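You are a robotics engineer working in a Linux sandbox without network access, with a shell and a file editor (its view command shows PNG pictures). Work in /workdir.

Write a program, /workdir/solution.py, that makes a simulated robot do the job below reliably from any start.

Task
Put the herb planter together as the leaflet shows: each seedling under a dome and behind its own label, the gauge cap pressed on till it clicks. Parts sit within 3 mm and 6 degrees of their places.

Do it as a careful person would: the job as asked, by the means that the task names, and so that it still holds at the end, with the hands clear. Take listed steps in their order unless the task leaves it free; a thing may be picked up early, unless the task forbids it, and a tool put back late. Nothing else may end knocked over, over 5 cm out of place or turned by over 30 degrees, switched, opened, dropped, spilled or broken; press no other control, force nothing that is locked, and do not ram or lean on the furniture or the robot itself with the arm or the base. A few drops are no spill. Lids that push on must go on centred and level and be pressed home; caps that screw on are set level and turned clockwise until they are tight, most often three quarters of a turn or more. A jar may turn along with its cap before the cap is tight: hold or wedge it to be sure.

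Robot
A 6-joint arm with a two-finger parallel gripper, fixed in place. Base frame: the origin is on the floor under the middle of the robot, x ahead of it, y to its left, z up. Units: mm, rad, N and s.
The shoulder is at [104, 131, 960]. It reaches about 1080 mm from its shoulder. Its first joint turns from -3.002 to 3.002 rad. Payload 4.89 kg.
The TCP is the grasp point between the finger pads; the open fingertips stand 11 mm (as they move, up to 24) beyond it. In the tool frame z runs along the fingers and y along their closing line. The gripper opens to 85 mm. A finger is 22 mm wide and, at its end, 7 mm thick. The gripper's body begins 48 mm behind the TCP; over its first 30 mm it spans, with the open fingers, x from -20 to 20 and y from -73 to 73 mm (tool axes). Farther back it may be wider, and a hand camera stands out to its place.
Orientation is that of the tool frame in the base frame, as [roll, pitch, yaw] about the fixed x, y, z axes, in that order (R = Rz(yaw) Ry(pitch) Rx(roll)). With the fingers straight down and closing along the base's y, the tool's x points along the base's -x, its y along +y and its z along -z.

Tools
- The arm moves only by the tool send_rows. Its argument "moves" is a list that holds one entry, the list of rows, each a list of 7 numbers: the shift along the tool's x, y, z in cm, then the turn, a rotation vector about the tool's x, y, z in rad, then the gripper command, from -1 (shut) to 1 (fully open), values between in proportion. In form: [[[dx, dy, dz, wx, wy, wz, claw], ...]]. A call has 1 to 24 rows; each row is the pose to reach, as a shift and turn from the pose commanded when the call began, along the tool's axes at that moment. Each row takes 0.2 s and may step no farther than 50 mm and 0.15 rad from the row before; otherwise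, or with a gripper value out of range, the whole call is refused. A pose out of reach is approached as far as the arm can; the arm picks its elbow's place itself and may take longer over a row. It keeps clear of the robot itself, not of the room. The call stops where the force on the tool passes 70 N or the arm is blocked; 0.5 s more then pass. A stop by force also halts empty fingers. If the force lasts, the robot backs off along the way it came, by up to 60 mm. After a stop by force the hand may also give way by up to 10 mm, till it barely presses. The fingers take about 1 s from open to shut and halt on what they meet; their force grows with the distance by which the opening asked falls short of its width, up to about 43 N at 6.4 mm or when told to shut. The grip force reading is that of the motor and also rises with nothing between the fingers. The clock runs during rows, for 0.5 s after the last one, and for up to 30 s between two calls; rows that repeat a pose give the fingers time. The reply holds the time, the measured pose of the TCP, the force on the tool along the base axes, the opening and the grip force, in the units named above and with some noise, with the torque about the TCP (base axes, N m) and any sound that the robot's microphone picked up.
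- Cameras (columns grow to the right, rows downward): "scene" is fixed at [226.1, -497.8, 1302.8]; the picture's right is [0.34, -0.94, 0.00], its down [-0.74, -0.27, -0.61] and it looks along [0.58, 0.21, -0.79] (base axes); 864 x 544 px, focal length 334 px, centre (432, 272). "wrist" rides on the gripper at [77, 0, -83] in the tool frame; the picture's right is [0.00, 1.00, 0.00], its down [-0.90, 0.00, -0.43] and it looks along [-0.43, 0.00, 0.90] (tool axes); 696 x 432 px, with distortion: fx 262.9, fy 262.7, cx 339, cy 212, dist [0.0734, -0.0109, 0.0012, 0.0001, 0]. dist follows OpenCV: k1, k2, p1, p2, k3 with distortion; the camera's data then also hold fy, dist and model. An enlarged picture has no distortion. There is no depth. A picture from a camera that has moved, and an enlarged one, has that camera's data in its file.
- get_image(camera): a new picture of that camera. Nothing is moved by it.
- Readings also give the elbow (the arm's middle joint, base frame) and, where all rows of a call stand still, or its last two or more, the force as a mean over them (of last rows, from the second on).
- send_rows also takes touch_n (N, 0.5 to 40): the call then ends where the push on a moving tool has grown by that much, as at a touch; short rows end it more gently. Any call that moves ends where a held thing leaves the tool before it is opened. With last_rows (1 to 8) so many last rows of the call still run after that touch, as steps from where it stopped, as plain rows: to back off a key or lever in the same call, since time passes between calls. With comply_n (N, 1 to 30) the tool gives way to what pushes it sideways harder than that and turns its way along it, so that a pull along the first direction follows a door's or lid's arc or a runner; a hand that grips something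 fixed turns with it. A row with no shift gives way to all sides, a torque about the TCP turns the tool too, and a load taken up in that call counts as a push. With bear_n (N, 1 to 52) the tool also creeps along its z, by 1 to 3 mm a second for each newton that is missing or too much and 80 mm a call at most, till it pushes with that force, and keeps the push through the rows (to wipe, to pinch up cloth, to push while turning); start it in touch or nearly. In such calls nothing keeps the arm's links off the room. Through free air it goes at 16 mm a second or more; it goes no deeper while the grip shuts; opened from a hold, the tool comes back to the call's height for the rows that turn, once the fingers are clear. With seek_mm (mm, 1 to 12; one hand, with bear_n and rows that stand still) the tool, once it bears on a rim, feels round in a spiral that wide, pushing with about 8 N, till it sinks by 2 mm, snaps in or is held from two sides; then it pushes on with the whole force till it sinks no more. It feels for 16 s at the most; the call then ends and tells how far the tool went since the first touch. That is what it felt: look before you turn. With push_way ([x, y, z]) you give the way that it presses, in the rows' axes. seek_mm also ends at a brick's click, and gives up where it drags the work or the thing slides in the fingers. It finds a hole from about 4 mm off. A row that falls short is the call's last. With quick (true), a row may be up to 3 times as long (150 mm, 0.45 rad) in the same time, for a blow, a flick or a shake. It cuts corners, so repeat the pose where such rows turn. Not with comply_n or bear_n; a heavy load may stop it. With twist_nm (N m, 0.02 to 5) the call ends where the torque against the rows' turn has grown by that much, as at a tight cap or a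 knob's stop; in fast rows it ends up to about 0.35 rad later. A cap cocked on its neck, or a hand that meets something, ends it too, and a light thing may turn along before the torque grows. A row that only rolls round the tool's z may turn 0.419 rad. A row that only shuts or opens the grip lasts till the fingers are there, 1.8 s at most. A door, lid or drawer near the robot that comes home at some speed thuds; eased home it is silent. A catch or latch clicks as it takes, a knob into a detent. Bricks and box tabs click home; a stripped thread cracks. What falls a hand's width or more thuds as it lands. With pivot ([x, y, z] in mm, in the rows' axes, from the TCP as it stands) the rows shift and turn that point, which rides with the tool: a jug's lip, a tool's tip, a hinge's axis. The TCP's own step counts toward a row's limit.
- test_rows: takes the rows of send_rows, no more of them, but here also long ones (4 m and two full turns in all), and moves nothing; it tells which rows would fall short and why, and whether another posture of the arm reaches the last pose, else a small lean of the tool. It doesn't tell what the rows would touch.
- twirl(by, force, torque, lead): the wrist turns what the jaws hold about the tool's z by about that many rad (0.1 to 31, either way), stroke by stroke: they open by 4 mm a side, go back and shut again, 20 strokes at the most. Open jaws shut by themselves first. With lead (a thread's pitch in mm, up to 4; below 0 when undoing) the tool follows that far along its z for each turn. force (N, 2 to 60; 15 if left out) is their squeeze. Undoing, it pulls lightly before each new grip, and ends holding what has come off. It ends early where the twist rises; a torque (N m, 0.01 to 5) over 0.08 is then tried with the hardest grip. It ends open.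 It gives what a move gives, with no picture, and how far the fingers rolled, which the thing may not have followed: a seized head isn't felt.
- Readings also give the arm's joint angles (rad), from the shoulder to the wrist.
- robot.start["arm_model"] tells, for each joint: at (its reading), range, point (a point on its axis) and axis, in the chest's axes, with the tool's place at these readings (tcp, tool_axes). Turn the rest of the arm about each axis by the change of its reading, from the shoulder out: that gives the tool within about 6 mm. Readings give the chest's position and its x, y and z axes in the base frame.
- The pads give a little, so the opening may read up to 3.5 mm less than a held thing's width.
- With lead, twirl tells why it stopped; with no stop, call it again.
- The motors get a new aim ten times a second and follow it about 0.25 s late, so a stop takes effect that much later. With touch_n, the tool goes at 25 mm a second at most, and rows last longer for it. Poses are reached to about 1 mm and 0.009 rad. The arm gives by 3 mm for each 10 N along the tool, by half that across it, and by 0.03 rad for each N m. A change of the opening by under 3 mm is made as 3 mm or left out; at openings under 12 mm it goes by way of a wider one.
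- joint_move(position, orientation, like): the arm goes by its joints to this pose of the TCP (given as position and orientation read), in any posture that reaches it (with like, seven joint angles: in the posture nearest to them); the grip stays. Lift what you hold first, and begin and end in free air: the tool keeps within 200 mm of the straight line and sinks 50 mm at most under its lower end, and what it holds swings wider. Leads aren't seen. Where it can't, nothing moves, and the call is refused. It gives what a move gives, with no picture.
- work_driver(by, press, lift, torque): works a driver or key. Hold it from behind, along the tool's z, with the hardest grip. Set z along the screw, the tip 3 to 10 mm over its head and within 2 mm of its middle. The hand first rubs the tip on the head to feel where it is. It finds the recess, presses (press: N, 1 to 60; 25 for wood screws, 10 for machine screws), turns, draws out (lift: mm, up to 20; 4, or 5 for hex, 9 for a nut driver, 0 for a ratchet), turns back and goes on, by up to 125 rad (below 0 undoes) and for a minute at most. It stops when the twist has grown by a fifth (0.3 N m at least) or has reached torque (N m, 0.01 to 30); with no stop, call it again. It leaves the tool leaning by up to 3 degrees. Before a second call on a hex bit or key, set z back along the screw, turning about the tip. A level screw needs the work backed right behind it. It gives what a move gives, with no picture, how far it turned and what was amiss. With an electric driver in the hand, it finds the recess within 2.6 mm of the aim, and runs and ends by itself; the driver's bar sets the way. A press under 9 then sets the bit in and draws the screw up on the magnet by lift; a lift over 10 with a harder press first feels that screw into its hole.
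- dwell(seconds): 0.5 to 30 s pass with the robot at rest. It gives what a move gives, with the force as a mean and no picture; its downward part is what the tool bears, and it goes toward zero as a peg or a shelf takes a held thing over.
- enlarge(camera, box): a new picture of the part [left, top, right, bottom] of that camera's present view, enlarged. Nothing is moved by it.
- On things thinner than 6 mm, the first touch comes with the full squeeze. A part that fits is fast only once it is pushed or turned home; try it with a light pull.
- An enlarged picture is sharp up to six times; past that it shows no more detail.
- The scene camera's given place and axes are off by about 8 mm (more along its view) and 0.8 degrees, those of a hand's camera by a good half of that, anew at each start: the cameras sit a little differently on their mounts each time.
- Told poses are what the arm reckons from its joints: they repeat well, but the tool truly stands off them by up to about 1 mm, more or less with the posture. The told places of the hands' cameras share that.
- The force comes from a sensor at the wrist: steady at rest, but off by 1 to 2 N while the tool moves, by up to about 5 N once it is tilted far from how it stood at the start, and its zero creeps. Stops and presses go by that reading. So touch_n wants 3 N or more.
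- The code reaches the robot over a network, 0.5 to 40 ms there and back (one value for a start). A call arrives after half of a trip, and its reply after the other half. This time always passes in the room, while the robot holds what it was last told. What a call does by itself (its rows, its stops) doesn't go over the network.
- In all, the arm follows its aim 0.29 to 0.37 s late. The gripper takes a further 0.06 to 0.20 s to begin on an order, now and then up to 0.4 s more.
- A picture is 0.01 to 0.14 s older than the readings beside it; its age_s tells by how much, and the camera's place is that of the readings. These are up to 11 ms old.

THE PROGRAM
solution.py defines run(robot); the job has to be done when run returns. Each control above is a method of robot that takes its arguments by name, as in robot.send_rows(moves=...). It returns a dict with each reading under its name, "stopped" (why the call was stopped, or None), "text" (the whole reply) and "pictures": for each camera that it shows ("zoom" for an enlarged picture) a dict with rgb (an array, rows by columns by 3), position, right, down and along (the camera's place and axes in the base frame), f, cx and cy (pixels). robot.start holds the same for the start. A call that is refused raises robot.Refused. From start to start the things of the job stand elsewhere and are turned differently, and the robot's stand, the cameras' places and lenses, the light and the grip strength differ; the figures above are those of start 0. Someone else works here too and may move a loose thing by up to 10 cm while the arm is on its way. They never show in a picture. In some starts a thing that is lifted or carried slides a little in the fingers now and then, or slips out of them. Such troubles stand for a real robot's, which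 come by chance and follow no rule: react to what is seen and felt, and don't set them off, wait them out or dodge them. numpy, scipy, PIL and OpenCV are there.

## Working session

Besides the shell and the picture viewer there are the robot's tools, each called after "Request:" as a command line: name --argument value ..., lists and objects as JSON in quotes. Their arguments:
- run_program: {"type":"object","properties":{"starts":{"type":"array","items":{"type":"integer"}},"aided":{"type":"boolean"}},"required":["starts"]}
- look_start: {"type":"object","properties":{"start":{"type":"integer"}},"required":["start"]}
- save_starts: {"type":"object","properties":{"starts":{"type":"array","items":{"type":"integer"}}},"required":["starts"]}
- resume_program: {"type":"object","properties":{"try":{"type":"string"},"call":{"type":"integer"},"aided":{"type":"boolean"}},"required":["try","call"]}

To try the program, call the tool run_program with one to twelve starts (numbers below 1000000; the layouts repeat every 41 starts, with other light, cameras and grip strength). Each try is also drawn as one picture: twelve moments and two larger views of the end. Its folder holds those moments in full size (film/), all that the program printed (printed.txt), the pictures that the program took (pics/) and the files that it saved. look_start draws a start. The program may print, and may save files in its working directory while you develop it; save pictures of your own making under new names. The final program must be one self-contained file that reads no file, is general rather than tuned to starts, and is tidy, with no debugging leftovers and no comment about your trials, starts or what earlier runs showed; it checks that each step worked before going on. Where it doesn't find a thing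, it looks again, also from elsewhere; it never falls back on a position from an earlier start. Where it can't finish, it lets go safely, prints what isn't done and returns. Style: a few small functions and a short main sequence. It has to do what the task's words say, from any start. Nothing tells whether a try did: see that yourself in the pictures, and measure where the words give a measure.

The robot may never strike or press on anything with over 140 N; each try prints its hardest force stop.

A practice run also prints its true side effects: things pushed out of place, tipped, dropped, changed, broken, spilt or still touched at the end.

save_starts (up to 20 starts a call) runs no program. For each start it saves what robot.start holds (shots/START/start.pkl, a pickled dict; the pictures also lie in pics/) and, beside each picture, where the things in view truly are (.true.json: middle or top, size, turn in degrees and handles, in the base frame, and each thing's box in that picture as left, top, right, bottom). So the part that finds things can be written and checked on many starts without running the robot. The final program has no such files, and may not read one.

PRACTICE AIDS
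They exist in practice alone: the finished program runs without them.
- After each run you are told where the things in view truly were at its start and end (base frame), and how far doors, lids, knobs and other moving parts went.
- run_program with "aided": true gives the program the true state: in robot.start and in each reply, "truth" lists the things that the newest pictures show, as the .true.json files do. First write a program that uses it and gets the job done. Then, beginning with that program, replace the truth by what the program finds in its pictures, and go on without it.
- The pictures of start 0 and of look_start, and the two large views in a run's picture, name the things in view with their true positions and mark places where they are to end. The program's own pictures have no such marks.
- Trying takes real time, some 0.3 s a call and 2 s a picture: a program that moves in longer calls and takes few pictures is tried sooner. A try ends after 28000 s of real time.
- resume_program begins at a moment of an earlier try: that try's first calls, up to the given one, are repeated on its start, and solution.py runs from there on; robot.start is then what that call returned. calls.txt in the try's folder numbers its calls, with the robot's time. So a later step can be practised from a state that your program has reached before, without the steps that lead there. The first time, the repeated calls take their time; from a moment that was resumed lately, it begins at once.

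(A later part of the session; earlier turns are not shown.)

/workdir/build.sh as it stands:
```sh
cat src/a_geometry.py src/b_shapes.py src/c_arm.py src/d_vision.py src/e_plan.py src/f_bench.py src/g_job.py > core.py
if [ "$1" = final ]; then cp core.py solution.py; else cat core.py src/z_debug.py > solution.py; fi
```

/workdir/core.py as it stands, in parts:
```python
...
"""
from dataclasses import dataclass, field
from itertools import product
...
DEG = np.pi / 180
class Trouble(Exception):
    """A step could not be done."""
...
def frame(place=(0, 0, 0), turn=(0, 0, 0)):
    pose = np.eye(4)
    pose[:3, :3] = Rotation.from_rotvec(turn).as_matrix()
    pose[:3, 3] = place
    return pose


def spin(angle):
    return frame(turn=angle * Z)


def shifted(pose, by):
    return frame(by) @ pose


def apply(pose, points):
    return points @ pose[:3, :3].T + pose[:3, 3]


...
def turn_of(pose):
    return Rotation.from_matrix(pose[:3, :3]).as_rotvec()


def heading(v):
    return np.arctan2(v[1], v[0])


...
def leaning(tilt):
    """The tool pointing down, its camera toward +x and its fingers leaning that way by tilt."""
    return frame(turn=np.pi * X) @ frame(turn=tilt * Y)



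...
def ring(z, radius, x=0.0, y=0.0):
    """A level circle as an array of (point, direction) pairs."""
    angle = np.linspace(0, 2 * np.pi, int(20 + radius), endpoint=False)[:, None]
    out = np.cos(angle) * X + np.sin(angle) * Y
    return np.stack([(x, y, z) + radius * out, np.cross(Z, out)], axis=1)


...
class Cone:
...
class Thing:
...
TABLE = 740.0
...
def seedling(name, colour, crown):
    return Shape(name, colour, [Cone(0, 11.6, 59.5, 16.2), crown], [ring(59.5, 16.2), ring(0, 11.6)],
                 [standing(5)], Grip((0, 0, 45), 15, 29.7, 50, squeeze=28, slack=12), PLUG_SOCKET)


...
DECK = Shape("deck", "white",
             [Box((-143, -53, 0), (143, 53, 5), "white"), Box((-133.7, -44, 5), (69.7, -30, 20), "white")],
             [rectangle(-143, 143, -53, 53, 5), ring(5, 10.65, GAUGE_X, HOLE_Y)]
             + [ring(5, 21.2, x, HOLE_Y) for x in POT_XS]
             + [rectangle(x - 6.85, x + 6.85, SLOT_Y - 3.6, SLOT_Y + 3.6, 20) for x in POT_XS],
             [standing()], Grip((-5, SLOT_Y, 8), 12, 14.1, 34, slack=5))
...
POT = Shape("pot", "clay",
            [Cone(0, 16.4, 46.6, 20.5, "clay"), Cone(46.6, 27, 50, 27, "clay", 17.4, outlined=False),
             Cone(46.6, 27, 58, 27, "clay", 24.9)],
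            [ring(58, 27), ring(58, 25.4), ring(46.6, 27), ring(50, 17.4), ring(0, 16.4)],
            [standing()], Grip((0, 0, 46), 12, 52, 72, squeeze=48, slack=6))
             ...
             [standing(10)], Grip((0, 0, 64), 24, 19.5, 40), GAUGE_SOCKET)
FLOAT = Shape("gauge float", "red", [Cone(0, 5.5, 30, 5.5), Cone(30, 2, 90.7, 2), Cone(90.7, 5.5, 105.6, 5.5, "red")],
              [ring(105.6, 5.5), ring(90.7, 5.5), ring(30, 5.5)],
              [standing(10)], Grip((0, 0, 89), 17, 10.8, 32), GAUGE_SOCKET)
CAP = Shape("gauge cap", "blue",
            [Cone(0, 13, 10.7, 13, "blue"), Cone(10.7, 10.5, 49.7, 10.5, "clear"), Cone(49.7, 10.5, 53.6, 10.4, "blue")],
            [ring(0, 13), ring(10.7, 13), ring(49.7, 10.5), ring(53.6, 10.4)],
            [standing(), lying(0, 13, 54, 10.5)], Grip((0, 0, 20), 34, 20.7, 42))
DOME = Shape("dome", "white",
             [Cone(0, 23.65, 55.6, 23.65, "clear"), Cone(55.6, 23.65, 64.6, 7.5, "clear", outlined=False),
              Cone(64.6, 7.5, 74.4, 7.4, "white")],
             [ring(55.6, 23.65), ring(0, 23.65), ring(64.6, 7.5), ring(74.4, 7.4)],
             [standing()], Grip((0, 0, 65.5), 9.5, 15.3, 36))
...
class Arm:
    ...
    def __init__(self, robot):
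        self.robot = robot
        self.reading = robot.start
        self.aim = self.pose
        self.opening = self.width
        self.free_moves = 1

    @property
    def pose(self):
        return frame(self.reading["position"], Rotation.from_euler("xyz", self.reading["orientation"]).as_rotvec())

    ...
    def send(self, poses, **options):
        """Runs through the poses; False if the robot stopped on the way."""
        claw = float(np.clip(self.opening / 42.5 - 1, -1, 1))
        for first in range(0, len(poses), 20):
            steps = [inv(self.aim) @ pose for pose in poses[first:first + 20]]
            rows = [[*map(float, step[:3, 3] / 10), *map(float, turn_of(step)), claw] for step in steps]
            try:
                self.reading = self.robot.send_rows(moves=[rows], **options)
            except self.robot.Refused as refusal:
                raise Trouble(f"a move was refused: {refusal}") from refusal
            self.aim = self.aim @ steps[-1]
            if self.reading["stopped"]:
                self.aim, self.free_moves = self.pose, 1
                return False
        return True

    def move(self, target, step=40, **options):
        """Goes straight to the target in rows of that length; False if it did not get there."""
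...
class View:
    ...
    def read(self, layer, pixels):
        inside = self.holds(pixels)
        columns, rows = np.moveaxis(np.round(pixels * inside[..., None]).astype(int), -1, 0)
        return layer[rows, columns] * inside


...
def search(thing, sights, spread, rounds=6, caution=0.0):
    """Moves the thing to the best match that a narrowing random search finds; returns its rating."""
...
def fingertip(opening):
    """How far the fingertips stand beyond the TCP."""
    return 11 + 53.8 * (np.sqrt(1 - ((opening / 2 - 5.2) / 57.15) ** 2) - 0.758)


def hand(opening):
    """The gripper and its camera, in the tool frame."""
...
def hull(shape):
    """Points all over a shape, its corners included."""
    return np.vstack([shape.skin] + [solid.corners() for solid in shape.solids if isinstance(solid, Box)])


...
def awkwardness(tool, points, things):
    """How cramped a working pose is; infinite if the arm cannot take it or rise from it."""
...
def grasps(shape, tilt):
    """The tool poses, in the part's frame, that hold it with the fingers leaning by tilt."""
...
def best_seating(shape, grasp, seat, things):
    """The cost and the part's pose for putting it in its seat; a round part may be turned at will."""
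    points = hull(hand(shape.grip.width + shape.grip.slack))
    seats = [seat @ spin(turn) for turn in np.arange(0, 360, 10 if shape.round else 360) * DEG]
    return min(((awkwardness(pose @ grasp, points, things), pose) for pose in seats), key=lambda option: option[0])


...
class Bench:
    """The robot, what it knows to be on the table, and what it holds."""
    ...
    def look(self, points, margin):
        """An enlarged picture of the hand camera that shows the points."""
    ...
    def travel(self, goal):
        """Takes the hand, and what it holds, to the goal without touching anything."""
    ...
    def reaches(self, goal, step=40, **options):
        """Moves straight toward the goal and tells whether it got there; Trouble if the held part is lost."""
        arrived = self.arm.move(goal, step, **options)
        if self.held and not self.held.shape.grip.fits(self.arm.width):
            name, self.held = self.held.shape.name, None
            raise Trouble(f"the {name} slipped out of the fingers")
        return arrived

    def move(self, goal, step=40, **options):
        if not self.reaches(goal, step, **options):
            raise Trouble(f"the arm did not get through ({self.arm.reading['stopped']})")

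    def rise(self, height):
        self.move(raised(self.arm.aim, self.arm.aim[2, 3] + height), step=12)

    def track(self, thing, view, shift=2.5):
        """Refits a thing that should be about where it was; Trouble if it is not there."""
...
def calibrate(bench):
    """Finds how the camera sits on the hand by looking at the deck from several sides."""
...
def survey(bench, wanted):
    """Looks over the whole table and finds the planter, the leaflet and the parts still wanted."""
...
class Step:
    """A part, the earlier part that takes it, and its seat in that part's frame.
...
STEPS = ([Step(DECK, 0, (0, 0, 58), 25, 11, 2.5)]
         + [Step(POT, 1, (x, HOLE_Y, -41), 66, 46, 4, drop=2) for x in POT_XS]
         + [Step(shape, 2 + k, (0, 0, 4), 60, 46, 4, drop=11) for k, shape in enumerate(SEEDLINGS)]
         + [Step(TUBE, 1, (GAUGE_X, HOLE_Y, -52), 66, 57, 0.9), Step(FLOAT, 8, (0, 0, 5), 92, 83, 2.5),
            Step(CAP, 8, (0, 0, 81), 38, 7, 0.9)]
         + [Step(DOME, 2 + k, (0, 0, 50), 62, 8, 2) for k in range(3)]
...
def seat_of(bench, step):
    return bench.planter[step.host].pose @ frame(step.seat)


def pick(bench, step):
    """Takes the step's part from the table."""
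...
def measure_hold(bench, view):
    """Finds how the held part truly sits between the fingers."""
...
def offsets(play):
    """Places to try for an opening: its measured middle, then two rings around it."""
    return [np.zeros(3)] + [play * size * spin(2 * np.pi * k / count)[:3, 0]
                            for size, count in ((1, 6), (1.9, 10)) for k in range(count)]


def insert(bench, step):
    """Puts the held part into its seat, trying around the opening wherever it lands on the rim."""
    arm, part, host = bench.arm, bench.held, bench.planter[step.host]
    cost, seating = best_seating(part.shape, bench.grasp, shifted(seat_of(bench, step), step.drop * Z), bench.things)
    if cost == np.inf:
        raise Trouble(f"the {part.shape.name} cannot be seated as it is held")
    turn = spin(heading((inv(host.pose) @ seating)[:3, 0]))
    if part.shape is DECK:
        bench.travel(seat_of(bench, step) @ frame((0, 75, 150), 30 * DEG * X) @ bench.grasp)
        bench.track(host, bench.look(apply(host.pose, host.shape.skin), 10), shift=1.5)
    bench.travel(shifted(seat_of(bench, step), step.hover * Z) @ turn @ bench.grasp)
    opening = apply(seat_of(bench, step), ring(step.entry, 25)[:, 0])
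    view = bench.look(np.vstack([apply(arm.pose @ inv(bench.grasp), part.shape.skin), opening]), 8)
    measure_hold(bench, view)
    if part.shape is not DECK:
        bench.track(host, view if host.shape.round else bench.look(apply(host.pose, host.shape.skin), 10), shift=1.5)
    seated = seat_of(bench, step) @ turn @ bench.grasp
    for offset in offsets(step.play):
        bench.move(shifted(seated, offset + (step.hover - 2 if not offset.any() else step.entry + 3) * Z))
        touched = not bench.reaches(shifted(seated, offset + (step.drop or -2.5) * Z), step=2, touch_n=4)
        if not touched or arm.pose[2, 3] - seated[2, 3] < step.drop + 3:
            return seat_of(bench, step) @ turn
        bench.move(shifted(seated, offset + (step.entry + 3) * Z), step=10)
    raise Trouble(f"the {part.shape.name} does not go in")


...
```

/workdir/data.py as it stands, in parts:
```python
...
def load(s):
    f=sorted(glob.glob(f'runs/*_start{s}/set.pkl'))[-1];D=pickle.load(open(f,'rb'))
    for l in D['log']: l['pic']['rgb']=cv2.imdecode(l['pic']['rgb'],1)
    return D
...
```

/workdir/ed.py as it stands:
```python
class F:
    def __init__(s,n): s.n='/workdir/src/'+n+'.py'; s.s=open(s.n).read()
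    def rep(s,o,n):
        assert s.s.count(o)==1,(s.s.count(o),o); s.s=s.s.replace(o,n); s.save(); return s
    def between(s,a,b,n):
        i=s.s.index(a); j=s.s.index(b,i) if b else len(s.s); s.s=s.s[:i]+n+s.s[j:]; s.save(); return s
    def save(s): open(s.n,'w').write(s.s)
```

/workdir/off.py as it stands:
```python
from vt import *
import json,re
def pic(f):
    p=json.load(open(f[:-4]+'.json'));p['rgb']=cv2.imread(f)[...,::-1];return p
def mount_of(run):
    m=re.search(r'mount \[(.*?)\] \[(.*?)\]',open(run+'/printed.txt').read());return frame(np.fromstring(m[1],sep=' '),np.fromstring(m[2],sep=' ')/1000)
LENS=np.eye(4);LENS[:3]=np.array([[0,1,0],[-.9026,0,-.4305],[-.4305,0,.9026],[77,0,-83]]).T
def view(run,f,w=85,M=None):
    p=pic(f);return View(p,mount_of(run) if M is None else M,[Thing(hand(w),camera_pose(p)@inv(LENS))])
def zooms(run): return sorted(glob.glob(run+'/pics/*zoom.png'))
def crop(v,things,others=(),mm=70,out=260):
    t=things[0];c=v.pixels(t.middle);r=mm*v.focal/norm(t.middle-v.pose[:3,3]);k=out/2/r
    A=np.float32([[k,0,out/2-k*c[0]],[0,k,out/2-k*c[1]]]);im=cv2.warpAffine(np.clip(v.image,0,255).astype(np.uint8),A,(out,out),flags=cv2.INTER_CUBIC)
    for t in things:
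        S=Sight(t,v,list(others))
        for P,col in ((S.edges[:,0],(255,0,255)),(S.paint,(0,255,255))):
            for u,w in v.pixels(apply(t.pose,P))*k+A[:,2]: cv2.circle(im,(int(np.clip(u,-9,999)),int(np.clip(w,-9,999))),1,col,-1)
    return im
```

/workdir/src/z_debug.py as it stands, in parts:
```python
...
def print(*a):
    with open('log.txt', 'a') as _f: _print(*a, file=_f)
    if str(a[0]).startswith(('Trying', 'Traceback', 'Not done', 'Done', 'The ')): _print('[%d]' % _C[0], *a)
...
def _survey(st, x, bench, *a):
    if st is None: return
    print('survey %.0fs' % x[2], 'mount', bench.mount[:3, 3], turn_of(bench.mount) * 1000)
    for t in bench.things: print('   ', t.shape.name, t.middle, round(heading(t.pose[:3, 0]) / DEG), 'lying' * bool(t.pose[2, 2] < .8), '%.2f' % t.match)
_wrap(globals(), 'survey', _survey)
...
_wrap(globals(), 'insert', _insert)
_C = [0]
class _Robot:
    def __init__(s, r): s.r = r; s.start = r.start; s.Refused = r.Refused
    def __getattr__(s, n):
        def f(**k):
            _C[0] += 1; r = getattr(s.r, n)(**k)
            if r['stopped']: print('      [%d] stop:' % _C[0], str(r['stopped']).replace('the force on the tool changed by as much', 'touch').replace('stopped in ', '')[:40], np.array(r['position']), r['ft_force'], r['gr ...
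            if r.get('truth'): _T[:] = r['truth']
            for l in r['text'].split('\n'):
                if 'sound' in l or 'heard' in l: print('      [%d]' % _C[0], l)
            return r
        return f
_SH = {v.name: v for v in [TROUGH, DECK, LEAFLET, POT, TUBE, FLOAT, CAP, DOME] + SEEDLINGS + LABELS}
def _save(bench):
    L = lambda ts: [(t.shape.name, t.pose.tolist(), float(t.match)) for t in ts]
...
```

```bash
cd /workdir && python - <<'E'
from ed import F
f=F('b_shapes')
f.rep("[ring(58, 27), ring(58, 25.4), ring(46.6, 27), ring(50, 17.4), ring(0, 16.4)]","[ring(57.9, 26.9), ring(57.9, 25.3), ring(46.6, 26.85), ring(50, 17.35), ring(0, 16)]")
f.rep("""[Cone(0, 16.4, 46.6, 20.5, "clay"), Cone(46.6, 27, 50, 27, "clay", 17.4, outlined=False),
             Cone(46.6, 27, 58, 27, "clay", 24.9)]""","""[Cone(0, 16, 46.6, 20.5, "clay"), Cone(46.6, 26.85, 50, 26.85, "clay", 17.35, outlined=False),
             Cone(46.6, 26.85, 57.9, 26.9, "clay", 24.9)]""")
f.rep('Cone(49.7, 10.5, 53.6, 10.4, "blue")','Cone(49.7, 10.5, 53.3, 10.1, "blue", outlined=False)').rep("ring(53.6, 10.4)","ring(53.3, 10.1)")
f.rep('Cone(64.6, 7.5, 74.4, 7.4, "white")','Cone(64.6, 7.3, 74, 7.4, "white")').rep("ring(64.6, 7.5), ring(74.4, 7.4)","ring(64.6, 7.3), ring(74, 7.4)").rep("64.6, 7.5, \"clear\"","64.6, 7.3, \"clear\"")
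f.rep("Cone(90.7, 5.5, 105.6, 5.5","Cone(90.7, 5.5, 105.2, 5.5").rep("ring(105.6, 5.5)","ring(105.2, 5.5)")
f.rep("Cone(0, 11.6, 59.5, 16.2), crown], [ring(59.5, 16.2)","Cone(0, 11.5, 59.5, 16.1), crown], [ring(59.5, 16.1)").rep("ring(0, 11.6)","ring(0, 11.5)")
f=F('c_arm')
f.rep("        self.free_moves = 1\n\n    @property\n    def pose","        self.free_moves = 1\n        self.clicked = False\n\n    @property\n    def pose")
f.rep("            self.aim = self.aim @ steps[-1]\n","""            self.aim = self.aim @ steps[-1]
            self.clicked |= bool(re.search("heard:.*(snap|click)", self.reading["text"]))
""")
F('a_geometry').rep("from dataclasses import dataclass, field","import re\nfrom dataclasses import dataclass")
f=F('g_job')
f.rep("Step(CAP, 8, (0, 0, 81), 38, 7, 0.9)","Step(CAP, 8, (0, 0, 81), 38, 7, 1.2)")
f.between("def insert(bench, step):",None,'''def line_up(bench, step):
    """Brings the held part over its seat, measures both afresh, and returns the part's pose in the seat."""
    part, host = bench.held, bench.planter[step.host]
    cost, seating = best_seating(part.shape, bench.grasp, shifted(seat_of(bench, step), step.drop * Z), bench.things)
    if cost == np.inf:
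        raise Trouble(f"the {part.shape.name} cannot be seated as it is held")
    turn = spin(heading((inv(host.pose) @ seating)[:3, 0]))
    if part.shape is DECK:  # held level, it would hide the trough
        bench.travel(seat_of(bench, step) @ frame((0, 75, 150), 30 * DEG * X) @ bench.grasp)
        bench.track(host, bench.look(apply(host.pose, host.shape.skin), 10), shift=1.5)
    bench.travel(shifted(seat_of(bench, step), step.hover * Z) @ turn @ bench.grasp)
    opening = apply(seat_of(bench, step), ring(step.entry, 25)[:, 0])
    view = bench.look(np.vstack([apply(bench.arm.pose @ inv(bench.grasp), part.shape.skin), opening]), 8)
    measure_hold(bench, view)
    if part.shape is not DECK:
        bench.track(host, view if host.shape.round else bench.look(apply(host.pose, host.shape.skin), 10), shift=1.5)
    return seat_of(bench, step) @ turn


def lower(bench, seat, height):
    """Lowers the held part to that height over the seat, or until it touches; returns the height reached."""
    bench.reaches(shifted(seat, height * Z) @ bench.grasp, step=2, touch_n=4)
    return (bench.arm.pose @ inv(bench.grasp))[2, 3] - seat[2, 3]


def tip_on(bench, rim):
    """Hooks one edge of the held cap over the tube's rim, draws it against the tube and rights it."""
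    facing = spin(heading(bench.grasp[:3, 0]))
    marks = np.array([(0, 0, 0), (2.2, 2, 10), (2.2, -2, 10), (-2, -4, 10), (-1.5, -4.5, 0)])
    way = [mark for a, b in zip(marks, marks[1:]) for mark in np.linspace(a, b, 6)[1:]]
    bench.arm.send([rim @ facing @ frame((10.3 + aside, 0, up), tilt * DEG * Y) @ frame(-10.3 * X) @ inv(facing) @ bench.grasp
                    for aside, up, tilt in way], touch_n=12)


def insert(bench, step):
    """Puts the held part into its seat, trying around the opening wherever it lands on the rim."""
    seat = line_up(bench, step)
    bench.move(shifted(seat, (step.hover - 2) * Z) @ bench.grasp)
    for offset in offsets(step.play):
        aim = shifted(seat, offset)
        if offset.any():
            bench.move(shifted(aim, (step.entry + 4) * Z) @ bench.grasp, step=5)
        height = lower(bench, aim, step.drop or -2.5)
        if step.shape is CAP and abs(height - step.entry) < 4:
            tip_on(bench, shifted(aim, height * Z))
            height = lower(bench, aim, -2.5)
        if height < step.drop + 3:
            return seat
        bench.move(shifted(aim, max(step.entry + 4, height + 2) * Z) @ bench.grasp, step=5)
    raise Trouble(f"the {step.shape.name} does not go in")


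def release(bench, seat):
    """Lets go of the part and checks that it sits in its seat."""
    part, grip = bench.held, bench.held.shape.grip
    bench.arm.grip(grip.width + grip.slack)
    part.pose, bench.held = seat, None
    bench.rise(grip.length + 50)
    bench.track(part, bench.look(apply(part.pose, part.shape.skin), 10), shift=1.5)
    bench.planter.append(part)


def press_cap(bench):
    """Presses the cap down with the shut fingers until it clicks."""
    arm, cap = bench.arm, bench.planter[-1]
    poses = [cap.pose @ frame(54 * Z) @ spin(turn * DEG) @ leaning(tilt * DEG) @ frame(-fingertip(0) * Z)
             for tilt in (0, -10, -20) for turn in range(0, 360, 15)]
    tool = min(poses, key=lambda pose: awkwardness(pose, hull(hand(0)), bench.planter[:-2] + bench.fixtures)
               + 1e4 * (1 + pose[2, 2]))
    arm.grip(0)
    for force in 50, 60:
        bench.travel(shifted(tool, 20 * Z))
        arm.move(shifted(tool, -8 * Z), step=2, touch_n=4)
        while not arm.clicked and arm.reading["ft_force"][2] < force and arm.aim[2, 3] > tool[2, 3] - 40:
            if not arm.send([shifted(arm.aim, -1.5 * Z)] * 2):
                break
        bench.rise(90)
        if arm.clicked:
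            return
    raise Trouble("the gauge cap did not click")


def do_step(bench, step):
    """Puts one part in its place; whenever something is amiss, backs off, looks again and retries."""
    for attempt in range(5):
        try:
            if attempt:
                bench.rise(max(20, TABLE + 230 - bench.arm.aim[2, 3]))
                survey(bench, [later.shape for later in STEPS[len(bench.planter) - 1 + bool(bench.held):]])
            if not bench.held:
                pick(bench, step)
            bench.arm.clicked = False
            release(bench, insert(bench, step))
            return
        except Trouble as trouble:
            print(f"Trying again, as {trouble}.")
    raise Trouble(f"the {step.shape.name} could not be put in place")


def assemble(bench):
    for step in STEPS[len(bench.planter) - 1:]:
        do_step(bench, step)
        if step.shape is CAP:
            press_cap(bench)


def run(robot):
    bench = Bench(robot)
    calibrate(bench)
    survey(bench, [step.shape for step in STEPS])
    assemble(bench)
    print("Done.")
''')
E
sh build.sh; cat > t1.py <<'E'
from off import *
import ast
np.set_printoptions(precision=2,suppress=True,linewidth=200)
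class B: pass
S=ast.literal_eval(open('runs/019_start1/state_230.txt').read());M=np.array(S['mount'])
for run,i,sh,tl in (('020',2,CAP,0),('021',2,CAP,0),('022',2,CAP,0),('017',25,POT,0)):
    R=f'runs/{run}_start1';v=view(R,zooms(R)[i],sh.grip.width,M);tool=v.blockers[0].pose
    g=grasps(sh,tl*DEG)[0];b=B();b.arm=B();b.arm.pose=tool;b.arm.width=sh.grip.width;b.held=Thing(sh,tool@inv(g));p0=b.held.pose
    try: measure_hold(b,v)
    except Trouble as e: print(e)
    print((b.held.pose-p0)[:3,3]@tool[:3,:3],turn_of(b.held.pose@inv(p0))@tool[:3,:3]/DEG,b.held.match)
import json,glob
print([ [round((t['yaw']+135+180)%360-180) for t in json.load(open(f'shots/{s}/pics/000_scene.true.json'))['things'] if 'label' in t['name']] for s in range(31)])
E
python t1.py
```

```text
the gauge cap is not seen in the hand
[-2.37 -0.12 -0.87] [ 0.06 -1.57 -0.16] 0.06788968420158607
the gauge cap is not seen in the hand
[-1.91  0.16 -1.46] [ 0.01 -1.73 -0.07] 0.07195229918840494
the gauge cap is not seen in the hand
[-1.58 -0.   -2.08] [-0.01 -1.31 -0.11] 0.06861137976492702
the pot is not seen in the hand
[-0.38 -0.17  1.61] [ 0.14 -1.04 -0.03] 0.03733197581232625
[[-12, -12, -12], [14, 14, 14], [-17, -17, -17], [9, 9, 9], [6, 6, 6], [4, 4, 4], [0, 0, 0], [-26, -26, -26], [2, 2, 2], [9, 9, 9], [10, 10, 10], [-3, -3, -3], [-3, -3, -3], [6, 6, 6], [-4, -4, -4], [8, 8, 8], [2, 2, 2], [-1, -1, -1], [-1, -1, -1], [-7, -7, -7], [8, 8, 8], [-4, -4, -4], [47, 47, 47], [11, 11, 11], [-11, -11, -11], [-14, -14, -14], [-21, -21, -21], [-5, -5, -5], [-3, -3, -3], [7, 7, 7], [-14, -14, -14]]
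```

```bash
cd /workdir && ls runs/021_start1/pics | tr '\n' ' '; sed -i "s/(('020',2,CAP,0),('021',2,CAP,0),('022',2,CAP,0),('017',25,POT,0))/(('020',-1,CAP,0),('021',-1,CAP,0),('022',-1,CAP,0),('017',-3,POT,-40),('017',-8,POT,-5),('017',-13,POT,0))/; /^print(\[/d" t1.py; python t1.py
```

```text
265_zoom.json 265_zoom.png 267_zoom.json 267_zoom.png 269_zoom.json 269_zoom.png 277_zoom.json 277_zoom.png [-0.28  0.01  0.21] [ 0.24  0.17 -0.  ] 0.5347799133057202
[-0.44  0.09  0.58] [-0.01  0.29  0.06] 0.5647083238356027
[-1.07  0.01  0.75] [0.05 0.44 0.06] 0.5580814692366591
[-0.04 -0.04  1.74] [ 0.    0.25 -0.03] 0.7237756748092424
[-0.79 -0.04  1.25] [ 0.09 -0.37 -0.15] 0.7396831774799492
[-0.9   0.21  1.59] [-0.11 -0.24 -0.  ] 0.6844137110382458
```

```bash
cd /workdir && python - <<'E'
from ed import F
f=F('z_debug')
f.rep("""            if r.get('truth'): _T[:] = r['truth']
""","""            if r.get('truth'):
                _T[:] = r['truth']
                for o in _T:
                    if o.get('tilt', 0) > 8 and n == 'enlarge' and o['name'] != _H[0] and 'leaflet' not in o['name']:
                        key = (o['name'], tuple(np.round(np.array(o['centre']) / 8)))
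                        if key not in _SEEN: _SEEN.add(key); print('      TILTED', o['name'], o['centre'], o['tilt'], o['yaw'], o['foot_top_z'])
""").rep("_C = [0]\n","_C = [0]; _H = ['']; _SEEN = set()\n")
f.rep("""    for t in bench.things: print('   ', t.shape.name""","""    for t in bench.loose + bench.planter[:1]: print('  >', t.shape.name""")
E
sh build.sh
```

```text
(no output)
```

Request:
run_program --starts '[0,2,3,4,5,6]' --aided true

```text
start 0: the program ran to its end; ended at 473 s after 233 calls; force stops 0; side effects: planter herb1 is still touched; picture: runs/023_start0/film.png
truly, at the start (base frame, mm): planter deck middle [453.0, -204.0, 750.0], turned -134.0 degrees; planter pot middle [706.0, 83.0, 769.0], turned 31.0 degrees; basil seedling middle [802.0, -15.0, 791.0], turned -134.0 degrees; basil label middle [322.0, -583.0, 774.0], turned -147.0 degrees; seedling dome middle [401.0, -404.0, 777.0], turned -148.0 degrees; planter pot middle [605.0, -47.0, 769.0], turned -144.0 degrees; purple basil seedling middle [752.0, -67.0, 791.0], turned -134.0 degrees; purple basil label middle [448.0, -501.0, 774.0], turned -147.0 degrees; seedling dome middle [329.0, -460.0, 777.0], turned -133.0 degrees; planter pot middle [718.0, -345.0, 769.0], turned 99.0 degrees; chive seedling middle [852.0, 37.0, 794.0], turned -134.0 degrees; chive label middle [385.0, -542.0, 774.0], turned -147.0 degrees; seedling dome middle [240.0, -441.0, 777.0], turned -131.0 degrees; gauge tube middle [449.0, -567.0, 794.0], turned -147.0 degrees; gauge float middle [382.0, -611.0, 803.0], turned -147.0 degrees; gauge cap middle [344.0, -347.0, 767.0], turned -137.0 degrees
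truly, at the end (base frame, mm): planter deck middle [598.0, -285.0, 808.0], turned -135.0 degrees; planter pot middle [579.0, -323.0, 786.0], turned -55.0 degrees; basil seedling middle [680.0, -221.0, 857.0], turned -144.0 degrees; basil label middle [322.0, -583.0, 774.0], turned -147.0 degrees; seedling dome middle [401.0, -404.0, 777.0], turned -148.0 degrees; planter pot middle [629.0, -273.0, 786.0], turned -129.0 degrees; purple basil seedling middle [752.0, -67.0, 791.0], turned -134.0 degrees; purple basil label middle [448.0, -501.0, 774.0], turned -147.0 degrees; seedling dome middle [329.0, -460.0, 777.0], turned -133.0 degrees; planter pot middle [681.0, -222.0, 786.0], turned 133.0 degrees; chive label middle [385.0, -542.0, 774.0], turned -147.0 degrees; seedling dome middle [240.0, -441.0, 777.0], turned -131.0 degrees; gauge tube middle [449.0, -567.0, 794.0], turned -147.0 degrees; gauge float middle [382.0, -611.0, 803.0], turned -147.0 degrees; gauge cap middle [344.0, -347.0, 767.0], turned -137.0 degrees; planter trough middle [597.0, -286.0, 775.0], turned -135.0 degrees
[125] Trying again, as the basil seedling is not seen in the hand.
[152] Trying again, as the basil seedling is not seen in the hand.
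[179] Trying again, as the basil seedling is not seen in the hand.
[206] Trying again, as the basil seedling is not seen in the hand.
[233] Trying again, as the basil seedling is not seen in the hand.
[233] Traceback robot), _STATE))
         ~~~~^^^^^^^^^^^^^^^
  File "solution.py", line 1094, in run
    assemble(bench)
    ~~~~~~~~^^^^^^^
  File "solution.py", line 1085, in assemble
    do_step(bench, step)
    ~~~~~~~^^^^^^^^^^^^^
  File "solution.py", line 1080, in do_step
    raise Trouble(f"the {step.shape.name} could not be put in place")
<run_path>.Trouble: the basil seedling could not be put in place

start 2: the program ran to its end; ended at 389 s after 215 calls; force stops 0; side effects: none; picture: runs/023_start2/film.png
truly, at the start (base frame, mm): planter deck middle [650.0, -251.0, 750.0], turned -134.0 degrees; planter pot middle [789.0, -86.0, 769.0], turned 168.0 degrees; basil seedling middle [986.0, -186.0, 791.0], turned -143.0 degrees; basil label middle [539.0, -682.0, 774.0], turned -152.0 degrees; seedling dome middle [573.0, -489.0, 777.0], turned -136.0 degrees; planter pot middle [896.0, -30.0, 769.0], turned 40.0 degrees; purple basil seedling middle [929.0, -230.0, 791.0], turned -143.0 degrees; purple basil label middle [671.0, -611.0, 774.0], turned -152.0 degrees; seedling dome middle [473.0, -516.0, 777.0], turned -143.0 degrees; planter pot middle [1017.0, 46.0, 769.0], turned 119.0 degrees; chive seedling middle [1044.0, -143.0, 794.0], turned -143.0 degrees; chive label middle [605.0, -647.0, 774.0], turned -152.0 degrees; seedling dome middle [423.0, -600.0, 777.0], turned 15.0 degrees; gauge tube middle [667.0, -677.0, 794.0], turned -152.0 degrees; gauge float middle [596.0, -715.0, 803.0], turned -152.0 degrees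; gauge cap middle [454.0, -418.0, 752.0], turned 120.0 degrees
truly, at the end (base frame, mm): planter deck middle [738.0, -357.0, 808.0], turned -135.0 degrees; planter pot middle [821.0, -293.0, 786.0], turned -178.0 degrees; basil seedling middle [903.0, -327.0, 757.0], turned -178.0 degrees; basil label middle [539.0, -682.0, 774.0], turned -152.0 degrees; seedling dome middle [573.0, -489.0, 777.0], turned -136.0 degrees; planter pot middle [770.0, -344.0, 786.0], turned -34.0 degrees; purple basil seedling middle [929.0, -230.0, 791.0], turned -143.0 degrees; purple basil label middle [671.0, -611.0, 774.0], turned -152.0 degrees; seedling dome middle [473.0, -516.0, 777.0], turned -143.0 degrees; planter pot middle [719.0, -396.0, 786.0], turned 124.0 degrees; chive seedling middle [1044.0, -143.0, 794.0], turned -143.0 degrees; chive label middle [605.0, -647.0, 774.0], turned -152.0 degrees; seedling dome middle [423.0, -600.0, 777.0], turned 15.0 degrees; gauge tube middle [667.0, -677.0, 794.0], turned -152.0 degrees; gauge float middle [596.0, -715.0, 803.0], turned -152.0 degrees; gauge cap middle [454.0, -418.0, 752.0], turned 120.0 degrees
[125] Trying again, as the basil seedling is not seen in the hand.
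[152] Trying again, as the basil seedling is not seen in the hand.
[164] Trying again, as the basil seedling slipped out of the fingers.
[190] Trying again, as the basil seedling was not found.
[215] Trying again, as the basil seedling was not found.
[215] Traceback robot), _STATE))
         ~~~~^^^^^^^^^^^^^^^
  File "solution.py", line 1094, in run
    assemble(bench)
    ~~~~~~~~^^^^^^^
  File "solution.py", line 1085, in assemble
    do_step(bench, step)
    ~~~~~~~^^^^^^^^^^^^^
  File "solution.py", line 1080, in do_step
    raise Trouble(f"the {step.shape.name} could not be put in place")
<run_path>.Trouble: the basil seedling could not be put in place

start 3: the program ran to its end; ended at 452 s after 254 calls; force stops 0; side effects: planter herb3 is still touched; picture: runs/023_start3/film.png
truly, at the start (base frame, mm): planter deck middle [636.0, -187.0, 750.0], turned -134.0 degrees; planter pot middle [823.0, -7.0, 769.0], turned 35.0 degrees; basil seedling middle [839.0, -190.0, 791.0], turned -138.0 degrees; basil label middle [365.0, -730.0, 774.0], turned -126.0 degrees; seedling dome middle [429.0, -405.0, 777.0], turned 111.0 degrees; planter pot middle [903.0, -272.0, 769.0], turned -33.0 degrees; purple basil seedling middle [786.0, -237.0, 791.0], turned -138.0 degrees; purple basil label middle [453.0, -609.0, 774.0], turned -126.0 degrees; seedling dome middle [376.0, -572.0, 777.0], turned 109.0 degrees; planter pot middle [679.0, -536.0, 769.0], turned -124.0 degrees; chive seedling middle [893.0, -142.0, 794.0], turned -138.0 degrees; chive label middle [409.0, -670.0, 774.0], turned -126.0 degrees; seedling dome middle [279.0, -508.0, 777.0], turned -100.0 degrees; gauge tube middle [478.0, -671.0, 794.0], turned -126.0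 degrees; gauge float middle [430.0, -735.0, 803.0], turned -126.0 degrees; gauge cap middle [390.0, -466.0, 767.0], turned -157.0 degrees
truly, at the end (base frame, mm): planter deck middle [633.0, -392.0, 808.0], turned -135.0 degrees; planter pot middle [615.0, -429.0, 786.0], turned -41.0 degrees; basil seedling middle [716.0, -328.0, 807.0], turned -164.0 degrees; basil label middle [365.0, -730.0, 774.0], turned -126.0 degrees; seedling dome middle [429.0, -405.0, 777.0], turned 111.0 degrees; planter pot middle [716.0, -329.0, 786.0], turned -9.0 degrees; purple basil seedling middle [666.0, -379.0, 807.0], turned -153.0 degrees; purple basil label middle [453.0, -609.0, 774.0], turned -126.0 degrees; seedling dome middle [376.0, -572.0, 777.0], turned 109.0 degrees; planter pot middle [666.0, -379.0, 786.0], turned -80.0 degrees; chive seedling middle [979.0, -205.0, 1041.0], turned -161.0 degrees; chive label middle [409.0, -670.0, 774.0], turned -126.0 degrees; seedling dome middle [279.0, -508.0, 777.0], turned -100.0 degrees; gauge tube middle [478.0, -671.0, 794.0], turned -126.0 degrees; gauge float middle [430.0, -735.0, 803.0], turned -126.0 degrees; gauge cap middle [390.0, -466.0, 767.0], turned -157.0 degrees
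[157] Trying again, as the fingers missed the chive seedling.
[191] Trying again, as the arm did not get through (stopped in row 1: the held thing left the tool; the commanded pose is now the measured one).
[202] Trying again, as the chive seedling slipped out of the fingers.
[228] Trying again, as the chive seedling was not found.
[254] Trying again, as the chive seedling was not found.
[254] Traceback robot), _STATE))
         ~~~~^^^^^^^^^^^^^^^
  File "solution.py", line 1094, in run
    assemble(bench)
    ~~~~~~~~^^^^^^^
  File "solution.py", line 1085, in assemble
    do_step(bench, step)
    ~~~~~~~^^^^^^^^^^^^^
  File "solution.py", line 1080, in do_step
    raise Trouble(f"the {step.shape.name} could not be put in place")
<run_path>.Trouble: the chive seedling could not be put in place

start 4: the program ran to its end; ended at 419 s after 257 calls; force stops 0; side effects: none; picture: runs/023_start4/film.png
truly, at the start (base frame, mm): planter deck middle [529.0, -287.0, 750.0], turned -139.0 degrees; planter pot middle [1036.0, -342.0, 769.0], turned -106.0 degrees; basil seedling middle [901.0, -206.0, 791.0], turned -136.0 degrees; basil label middle [393.0, -712.0, 774.0], turned -129.0 degrees; seedling dome middle [428.0, -504.0, 777.0], turned -110.0 degrees; planter pot middle [653.0, -117.0, 769.0], turned -12.0 degrees; purple basil seedling middle [850.0, -257.0, 791.0], turned -136.0 degrees; purple basil label middle [487.0, -595.0, 774.0], turned -129.0 degrees; seedling dome middle [360.0, -563.0, 777.0], turned -137.0 degrees; planter pot middle [729.0, -181.0, 769.0], turned -136.0 degrees; chive seedling middle [953.0, -156.0, 794.0], turned -136.0 degrees; chive label middle [440.0, -653.0, 774.0], turned -129.0 degrees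; seedling dome middle [261.0, -579.0, 777.0], turned -130.0 degrees; gauge tube middle [509.0, -657.0, 794.0], turned -129.0 degrees; gauge float middle [459.0, -720.0, 803.0], turned -129.0 degrees; gauge cap middle [315.0, -424.0, 767.0], turned -127.0 degrees
truly, at the end (base frame, mm): planter deck middle [804.0, -276.0, 764.0], turned 135.0 degrees; planter pot middle [1036.0, -342.0, 769.0], turned -106.0 degrees; basil seedling middle [916.0, -189.0, 791.0], turned -137.0 degrees; basil label middle [393.0, -712.0, 774.0], turned -129.0 degrees; seedling dome middle [428.0, -504.0, 777.0], turned -110.0 degrees; planter pot middle [653.0, -117.0, 769.0], turned -12.0 degrees; purple basil seedling middle [865.0, -236.0, 792.0], turned -135.0 degrees; purple basil label middle [487.0, -595.0, 774.0], turned -129.0 degrees; seedling dome middle [360.0, -563.0, 777.0], turned -137.0 degrees; planter pot middle [807.0, -87.0, 769.0], turned -165.0 degrees; chive seedling middle [968.0, -140.0, 794.0], turned -137.0 degrees; chive label middle [440.0, -653.0, 774.0], turned -129.0 degrees; seedling dome middle [261.0, -579.0, 777.0], turned -130.0 degrees; gauge tube middle [509.0, -657.0, 794.0], turned -129.0 degrees; gauge float middle [459.0, -720.0, 803.0], turned -129.0 degrees; gauge cap middle [315.0, -424.0, 767.0], turned -127.0 degrees
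[102] Trying again, as the deck does not go in.
[182] Trying again, as the deck does not go in.
[206] Trying again, as the deck slipped out of the fingers.
[231] Trying again, as no grasp reaches the deck.
[257] Trying again, as no grasp reaches the deck.
[257] Traceback ad(_Robot(robot), _STATE))
         ~~~~^^^^^^^^^^^^^^^
  File "solution.py", line 1094, in run
    assemble(bench)
    ~~~~~~~~^^^^^^^
  File "solution.py", line 1085, in assemble
    do_step(bench, step)
    ~~~~~~~^^^^^^^^^^^^^
  File "solution.py", line 1080, in do_step
    raise Trouble(f"the {step.shape.name} could not be put in place")
<run_path>.Trouble: the deck could not be put in place

start 5: the program ran to its end; ended at 562 s after 282 calls; force stops 0; side effects: planter herb2 is still touched; picture: runs/023_start5/film.png
truly, at the start (base frame, mm): planter deck middle [623.0, -183.0, 750.0], turned -134.0 degrees; planter pot middle [965.0, 35.0, 769.0], turned 110.0 degrees; basil seedling middle [1005.0, -96.0, 791.0], turned -116.0 degrees; basil label middle [480.0, -609.0, 774.0], turned -131.0 degrees; seedling dome middle [565.0, -402.0, 777.0], turned -138.0 degrees; planter pot middle [863.0, -63.0, 769.0], turned -59.0 degrees; purple basil seedling middle [974.0, -161.0, 791.0], turned -116.0 degrees; purple basil label middle [578.0, -495.0, 774.0], turned -131.0 degrees; seedling dome middle [482.0, -453.0, 777.0], turned -159.0 degrees; planter pot middle [899.0, -291.0, 769.0], turned -145.0 degrees; chive seedling middle [1036.0, -31.0, 794.0], turned -116.0 degrees; chive label middle [529.0, -552.0, 774.0], turned -131.0 degrees; seedling dome middle [354.0, -468.0, 777.0], turned -133.0 degrees; gauge tube middle [597.0, -558.0, 794.0], turned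 -131.0 degrees; gauge float middle [545.0, -619.0, 803.0], turned -131.0 degrees; gauge cap middle [513.0, -344.0, 767.0], turned -149.0 degrees
truly, at the end (base frame, mm): planter deck middle [739.0, -286.0, 808.0], turned -135.0 degrees; planter pot middle [720.0, -325.0, 786.0], turned 116.0 degrees; basil seedling middle [822.0, -223.0, 807.0], turned -163.0 degrees; basil label middle [480.0, -609.0, 774.0], turned -131.0 degrees; seedling dome middle [565.0, -402.0, 777.0], turned -138.0 degrees; planter pot middle [771.0, -274.0, 786.0], turned -55.0 degrees; purple basil seedling middle [770.0, -275.0, 866.0], turned -131.0 degrees; purple basil label middle [578.0, -495.0, 774.0], turned -131.0 degrees; seedling dome middle [482.0, -453.0, 777.0], turned -159.0 degrees; planter pot middle [821.0, -224.0, 786.0], turned -120.0 degrees; chive seedling middle [1036.0, -31.0, 794.0], turned -116.0 degrees; chive label middle [529.0, -552.0, 774.0], turned -131.0 degrees; seedling dome middle [354.0, -468.0, 777.0], turned -133.0 degrees; gauge tube middle [597.0, -558.0, 794.0], turned -131.0 degrees; gauge float middle [545.0, -619.0, 803.0], turned -131.0 degrees; gauge cap middle [513.0, -344.0, 767.0], turned -149.0 degrees
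[125] Trying again, as the basil seedling is not seen in the hand.
[170] Trying again, as the purple basil seedling is not seen in the hand.
[198] Trying again, as the purple basil seedling is not seen in the hand.
[226] Trying again, as the purple basil seedling is not seen in the hand.
[254] Trying again, as the purple basil seedling is not seen in the hand.
[282] Trying again, as the purple basil seedling is not seen in the hand.
[282] Traceback  _STATE))
         ~~~~^^^^^^^^^^^^^^^
  File "solution.py", line 1094, in run
    assemble(bench)
    ~~~~~~~~^^^^^^^
  File "solution.py", line 1085, in assemble
    do_step(bench, step)
    ~~~~~~~^^^^^^^^^^^^^
  File "solution.py", line 1080, in do_step
    raise Trouble(f"the {step.shape.name} could not be put in place")
<run_path>.Trouble: the purple basil seedling could not be put in place

start 6: the program ran to its end; ended at 577 s after 293 calls; force stops 0; side effects: planter herb3 broken; picture: runs/023_start6/film.png
truly, at the start (base frame, mm): planter deck middle [500.0, -240.0, 750.0], turned -130.0 degrees; planter pot middle [813.0, -38.0, 769.0], turned -160.0 degrees; basil seedling middle [852.0, -176.0, 791.0], turned -135.0 degrees; basil label middle [338.0, -686.0, 774.0], turned -135.0 degrees; seedling dome middle [454.0, -487.0, 777.0], turned -130.0 degrees; planter pot middle [679.0, -41.0, 769.0], turned 158.0 degrees; purple basil seedling middle [800.0, -226.0, 791.0], turned -135.0 degrees; purple basil label middle [445.0, -580.0, 774.0], turned -135.0 degrees; seedling dome middle [358.0, -552.0, 777.0], turned -159.0 degrees; planter pot middle [718.0, -134.0, 769.0], turned 155.0 degrees; chive seedling middle [903.0, -125.0, 794.0], turned -135.0 degrees; chive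 label middle [392.0, -633.0, 774.0], turned -135.0 degrees; seedling dome middle [198.0, -506.0, 777.0], turned -137.0 degrees; gauge tube middle [460.0, -645.0, 794.0], turned -135.0 degrees; gauge float middle [403.0, -701.0, 803.0], turned -135.0 degrees; gauge cap middle [389.0, -439.0, 752.0], turned 171.0 degrees
truly, at the end (base frame, mm): planter deck middle [597.0, -358.0, 808.0], turned -135.0 degrees; planter pot middle [578.0, -396.0, 786.0], turned 135.0 degrees; basil seedling middle [680.0, -293.0, 807.0], turned -160.0 degrees; basil label middle [338.0, -686.0, 774.0], turned -135.0 degrees; seedling dome middle [454.0, -487.0, 777.0], turned -130.0 degrees; planter pot middle [629.0, -344.0, 786.0], turned 92.0 degrees; purple basil seedling middle [629.0, -344.0, 807.0], turned -156.0 degrees; purple basil label middle [445.0, -580.0, 774.0], turned -135.0 degrees; seedling dome middle [358.0, -552.0, 777.0], turned -159.0 degrees; planter pot middle [680.0, -294.0, 786.0], turned 170.0 degrees; chive seedling middle [903.0, -126.0, 794.0], turned -137.0 degrees; chive label middle [392.0, -633.0, 774.0], turned -135.0 degrees; seedling dome middle [198.0, -506.0, 777.0], turned -137.0 degrees; gauge tube middle [460.0, -645.0, 794.0], turned -135.0 degrees; gauge float middle [403.0, -701.0, 803.0], turned -135.0 degrees; gauge cap middle [389.0, -439.0, 752.0], turned 171.0 degrees
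[157] Trying again, as the fingers missed the chive seedling.
[191] Trying again, as the fingers missed the chive seedling.
[225] Trying again, as the fingers missed the chive seedling.
[259] Trying again, as the fingers missed the chive seedling.
[293] Trying again, as the fingers missed the chive seedling.
[293] Traceback robot), _STATE))
         ~~~~^^^^^^^^^^^^^^^
  File "solution.py", line 1094, in run
    assemble(bench)
    ~~~~~~~~^^^^^^^
  File "solution.py", line 1085, in assemble
    do_step(bench, step)
    ~~~~~~~^^^^^^^^^^^^^
  File "solution.py", line 1080, in do_step
    raise Trouble(f"the {step.shape.name} could not be put in place")
<run_path>.Trouble: the chive seedling could not be put in place
```

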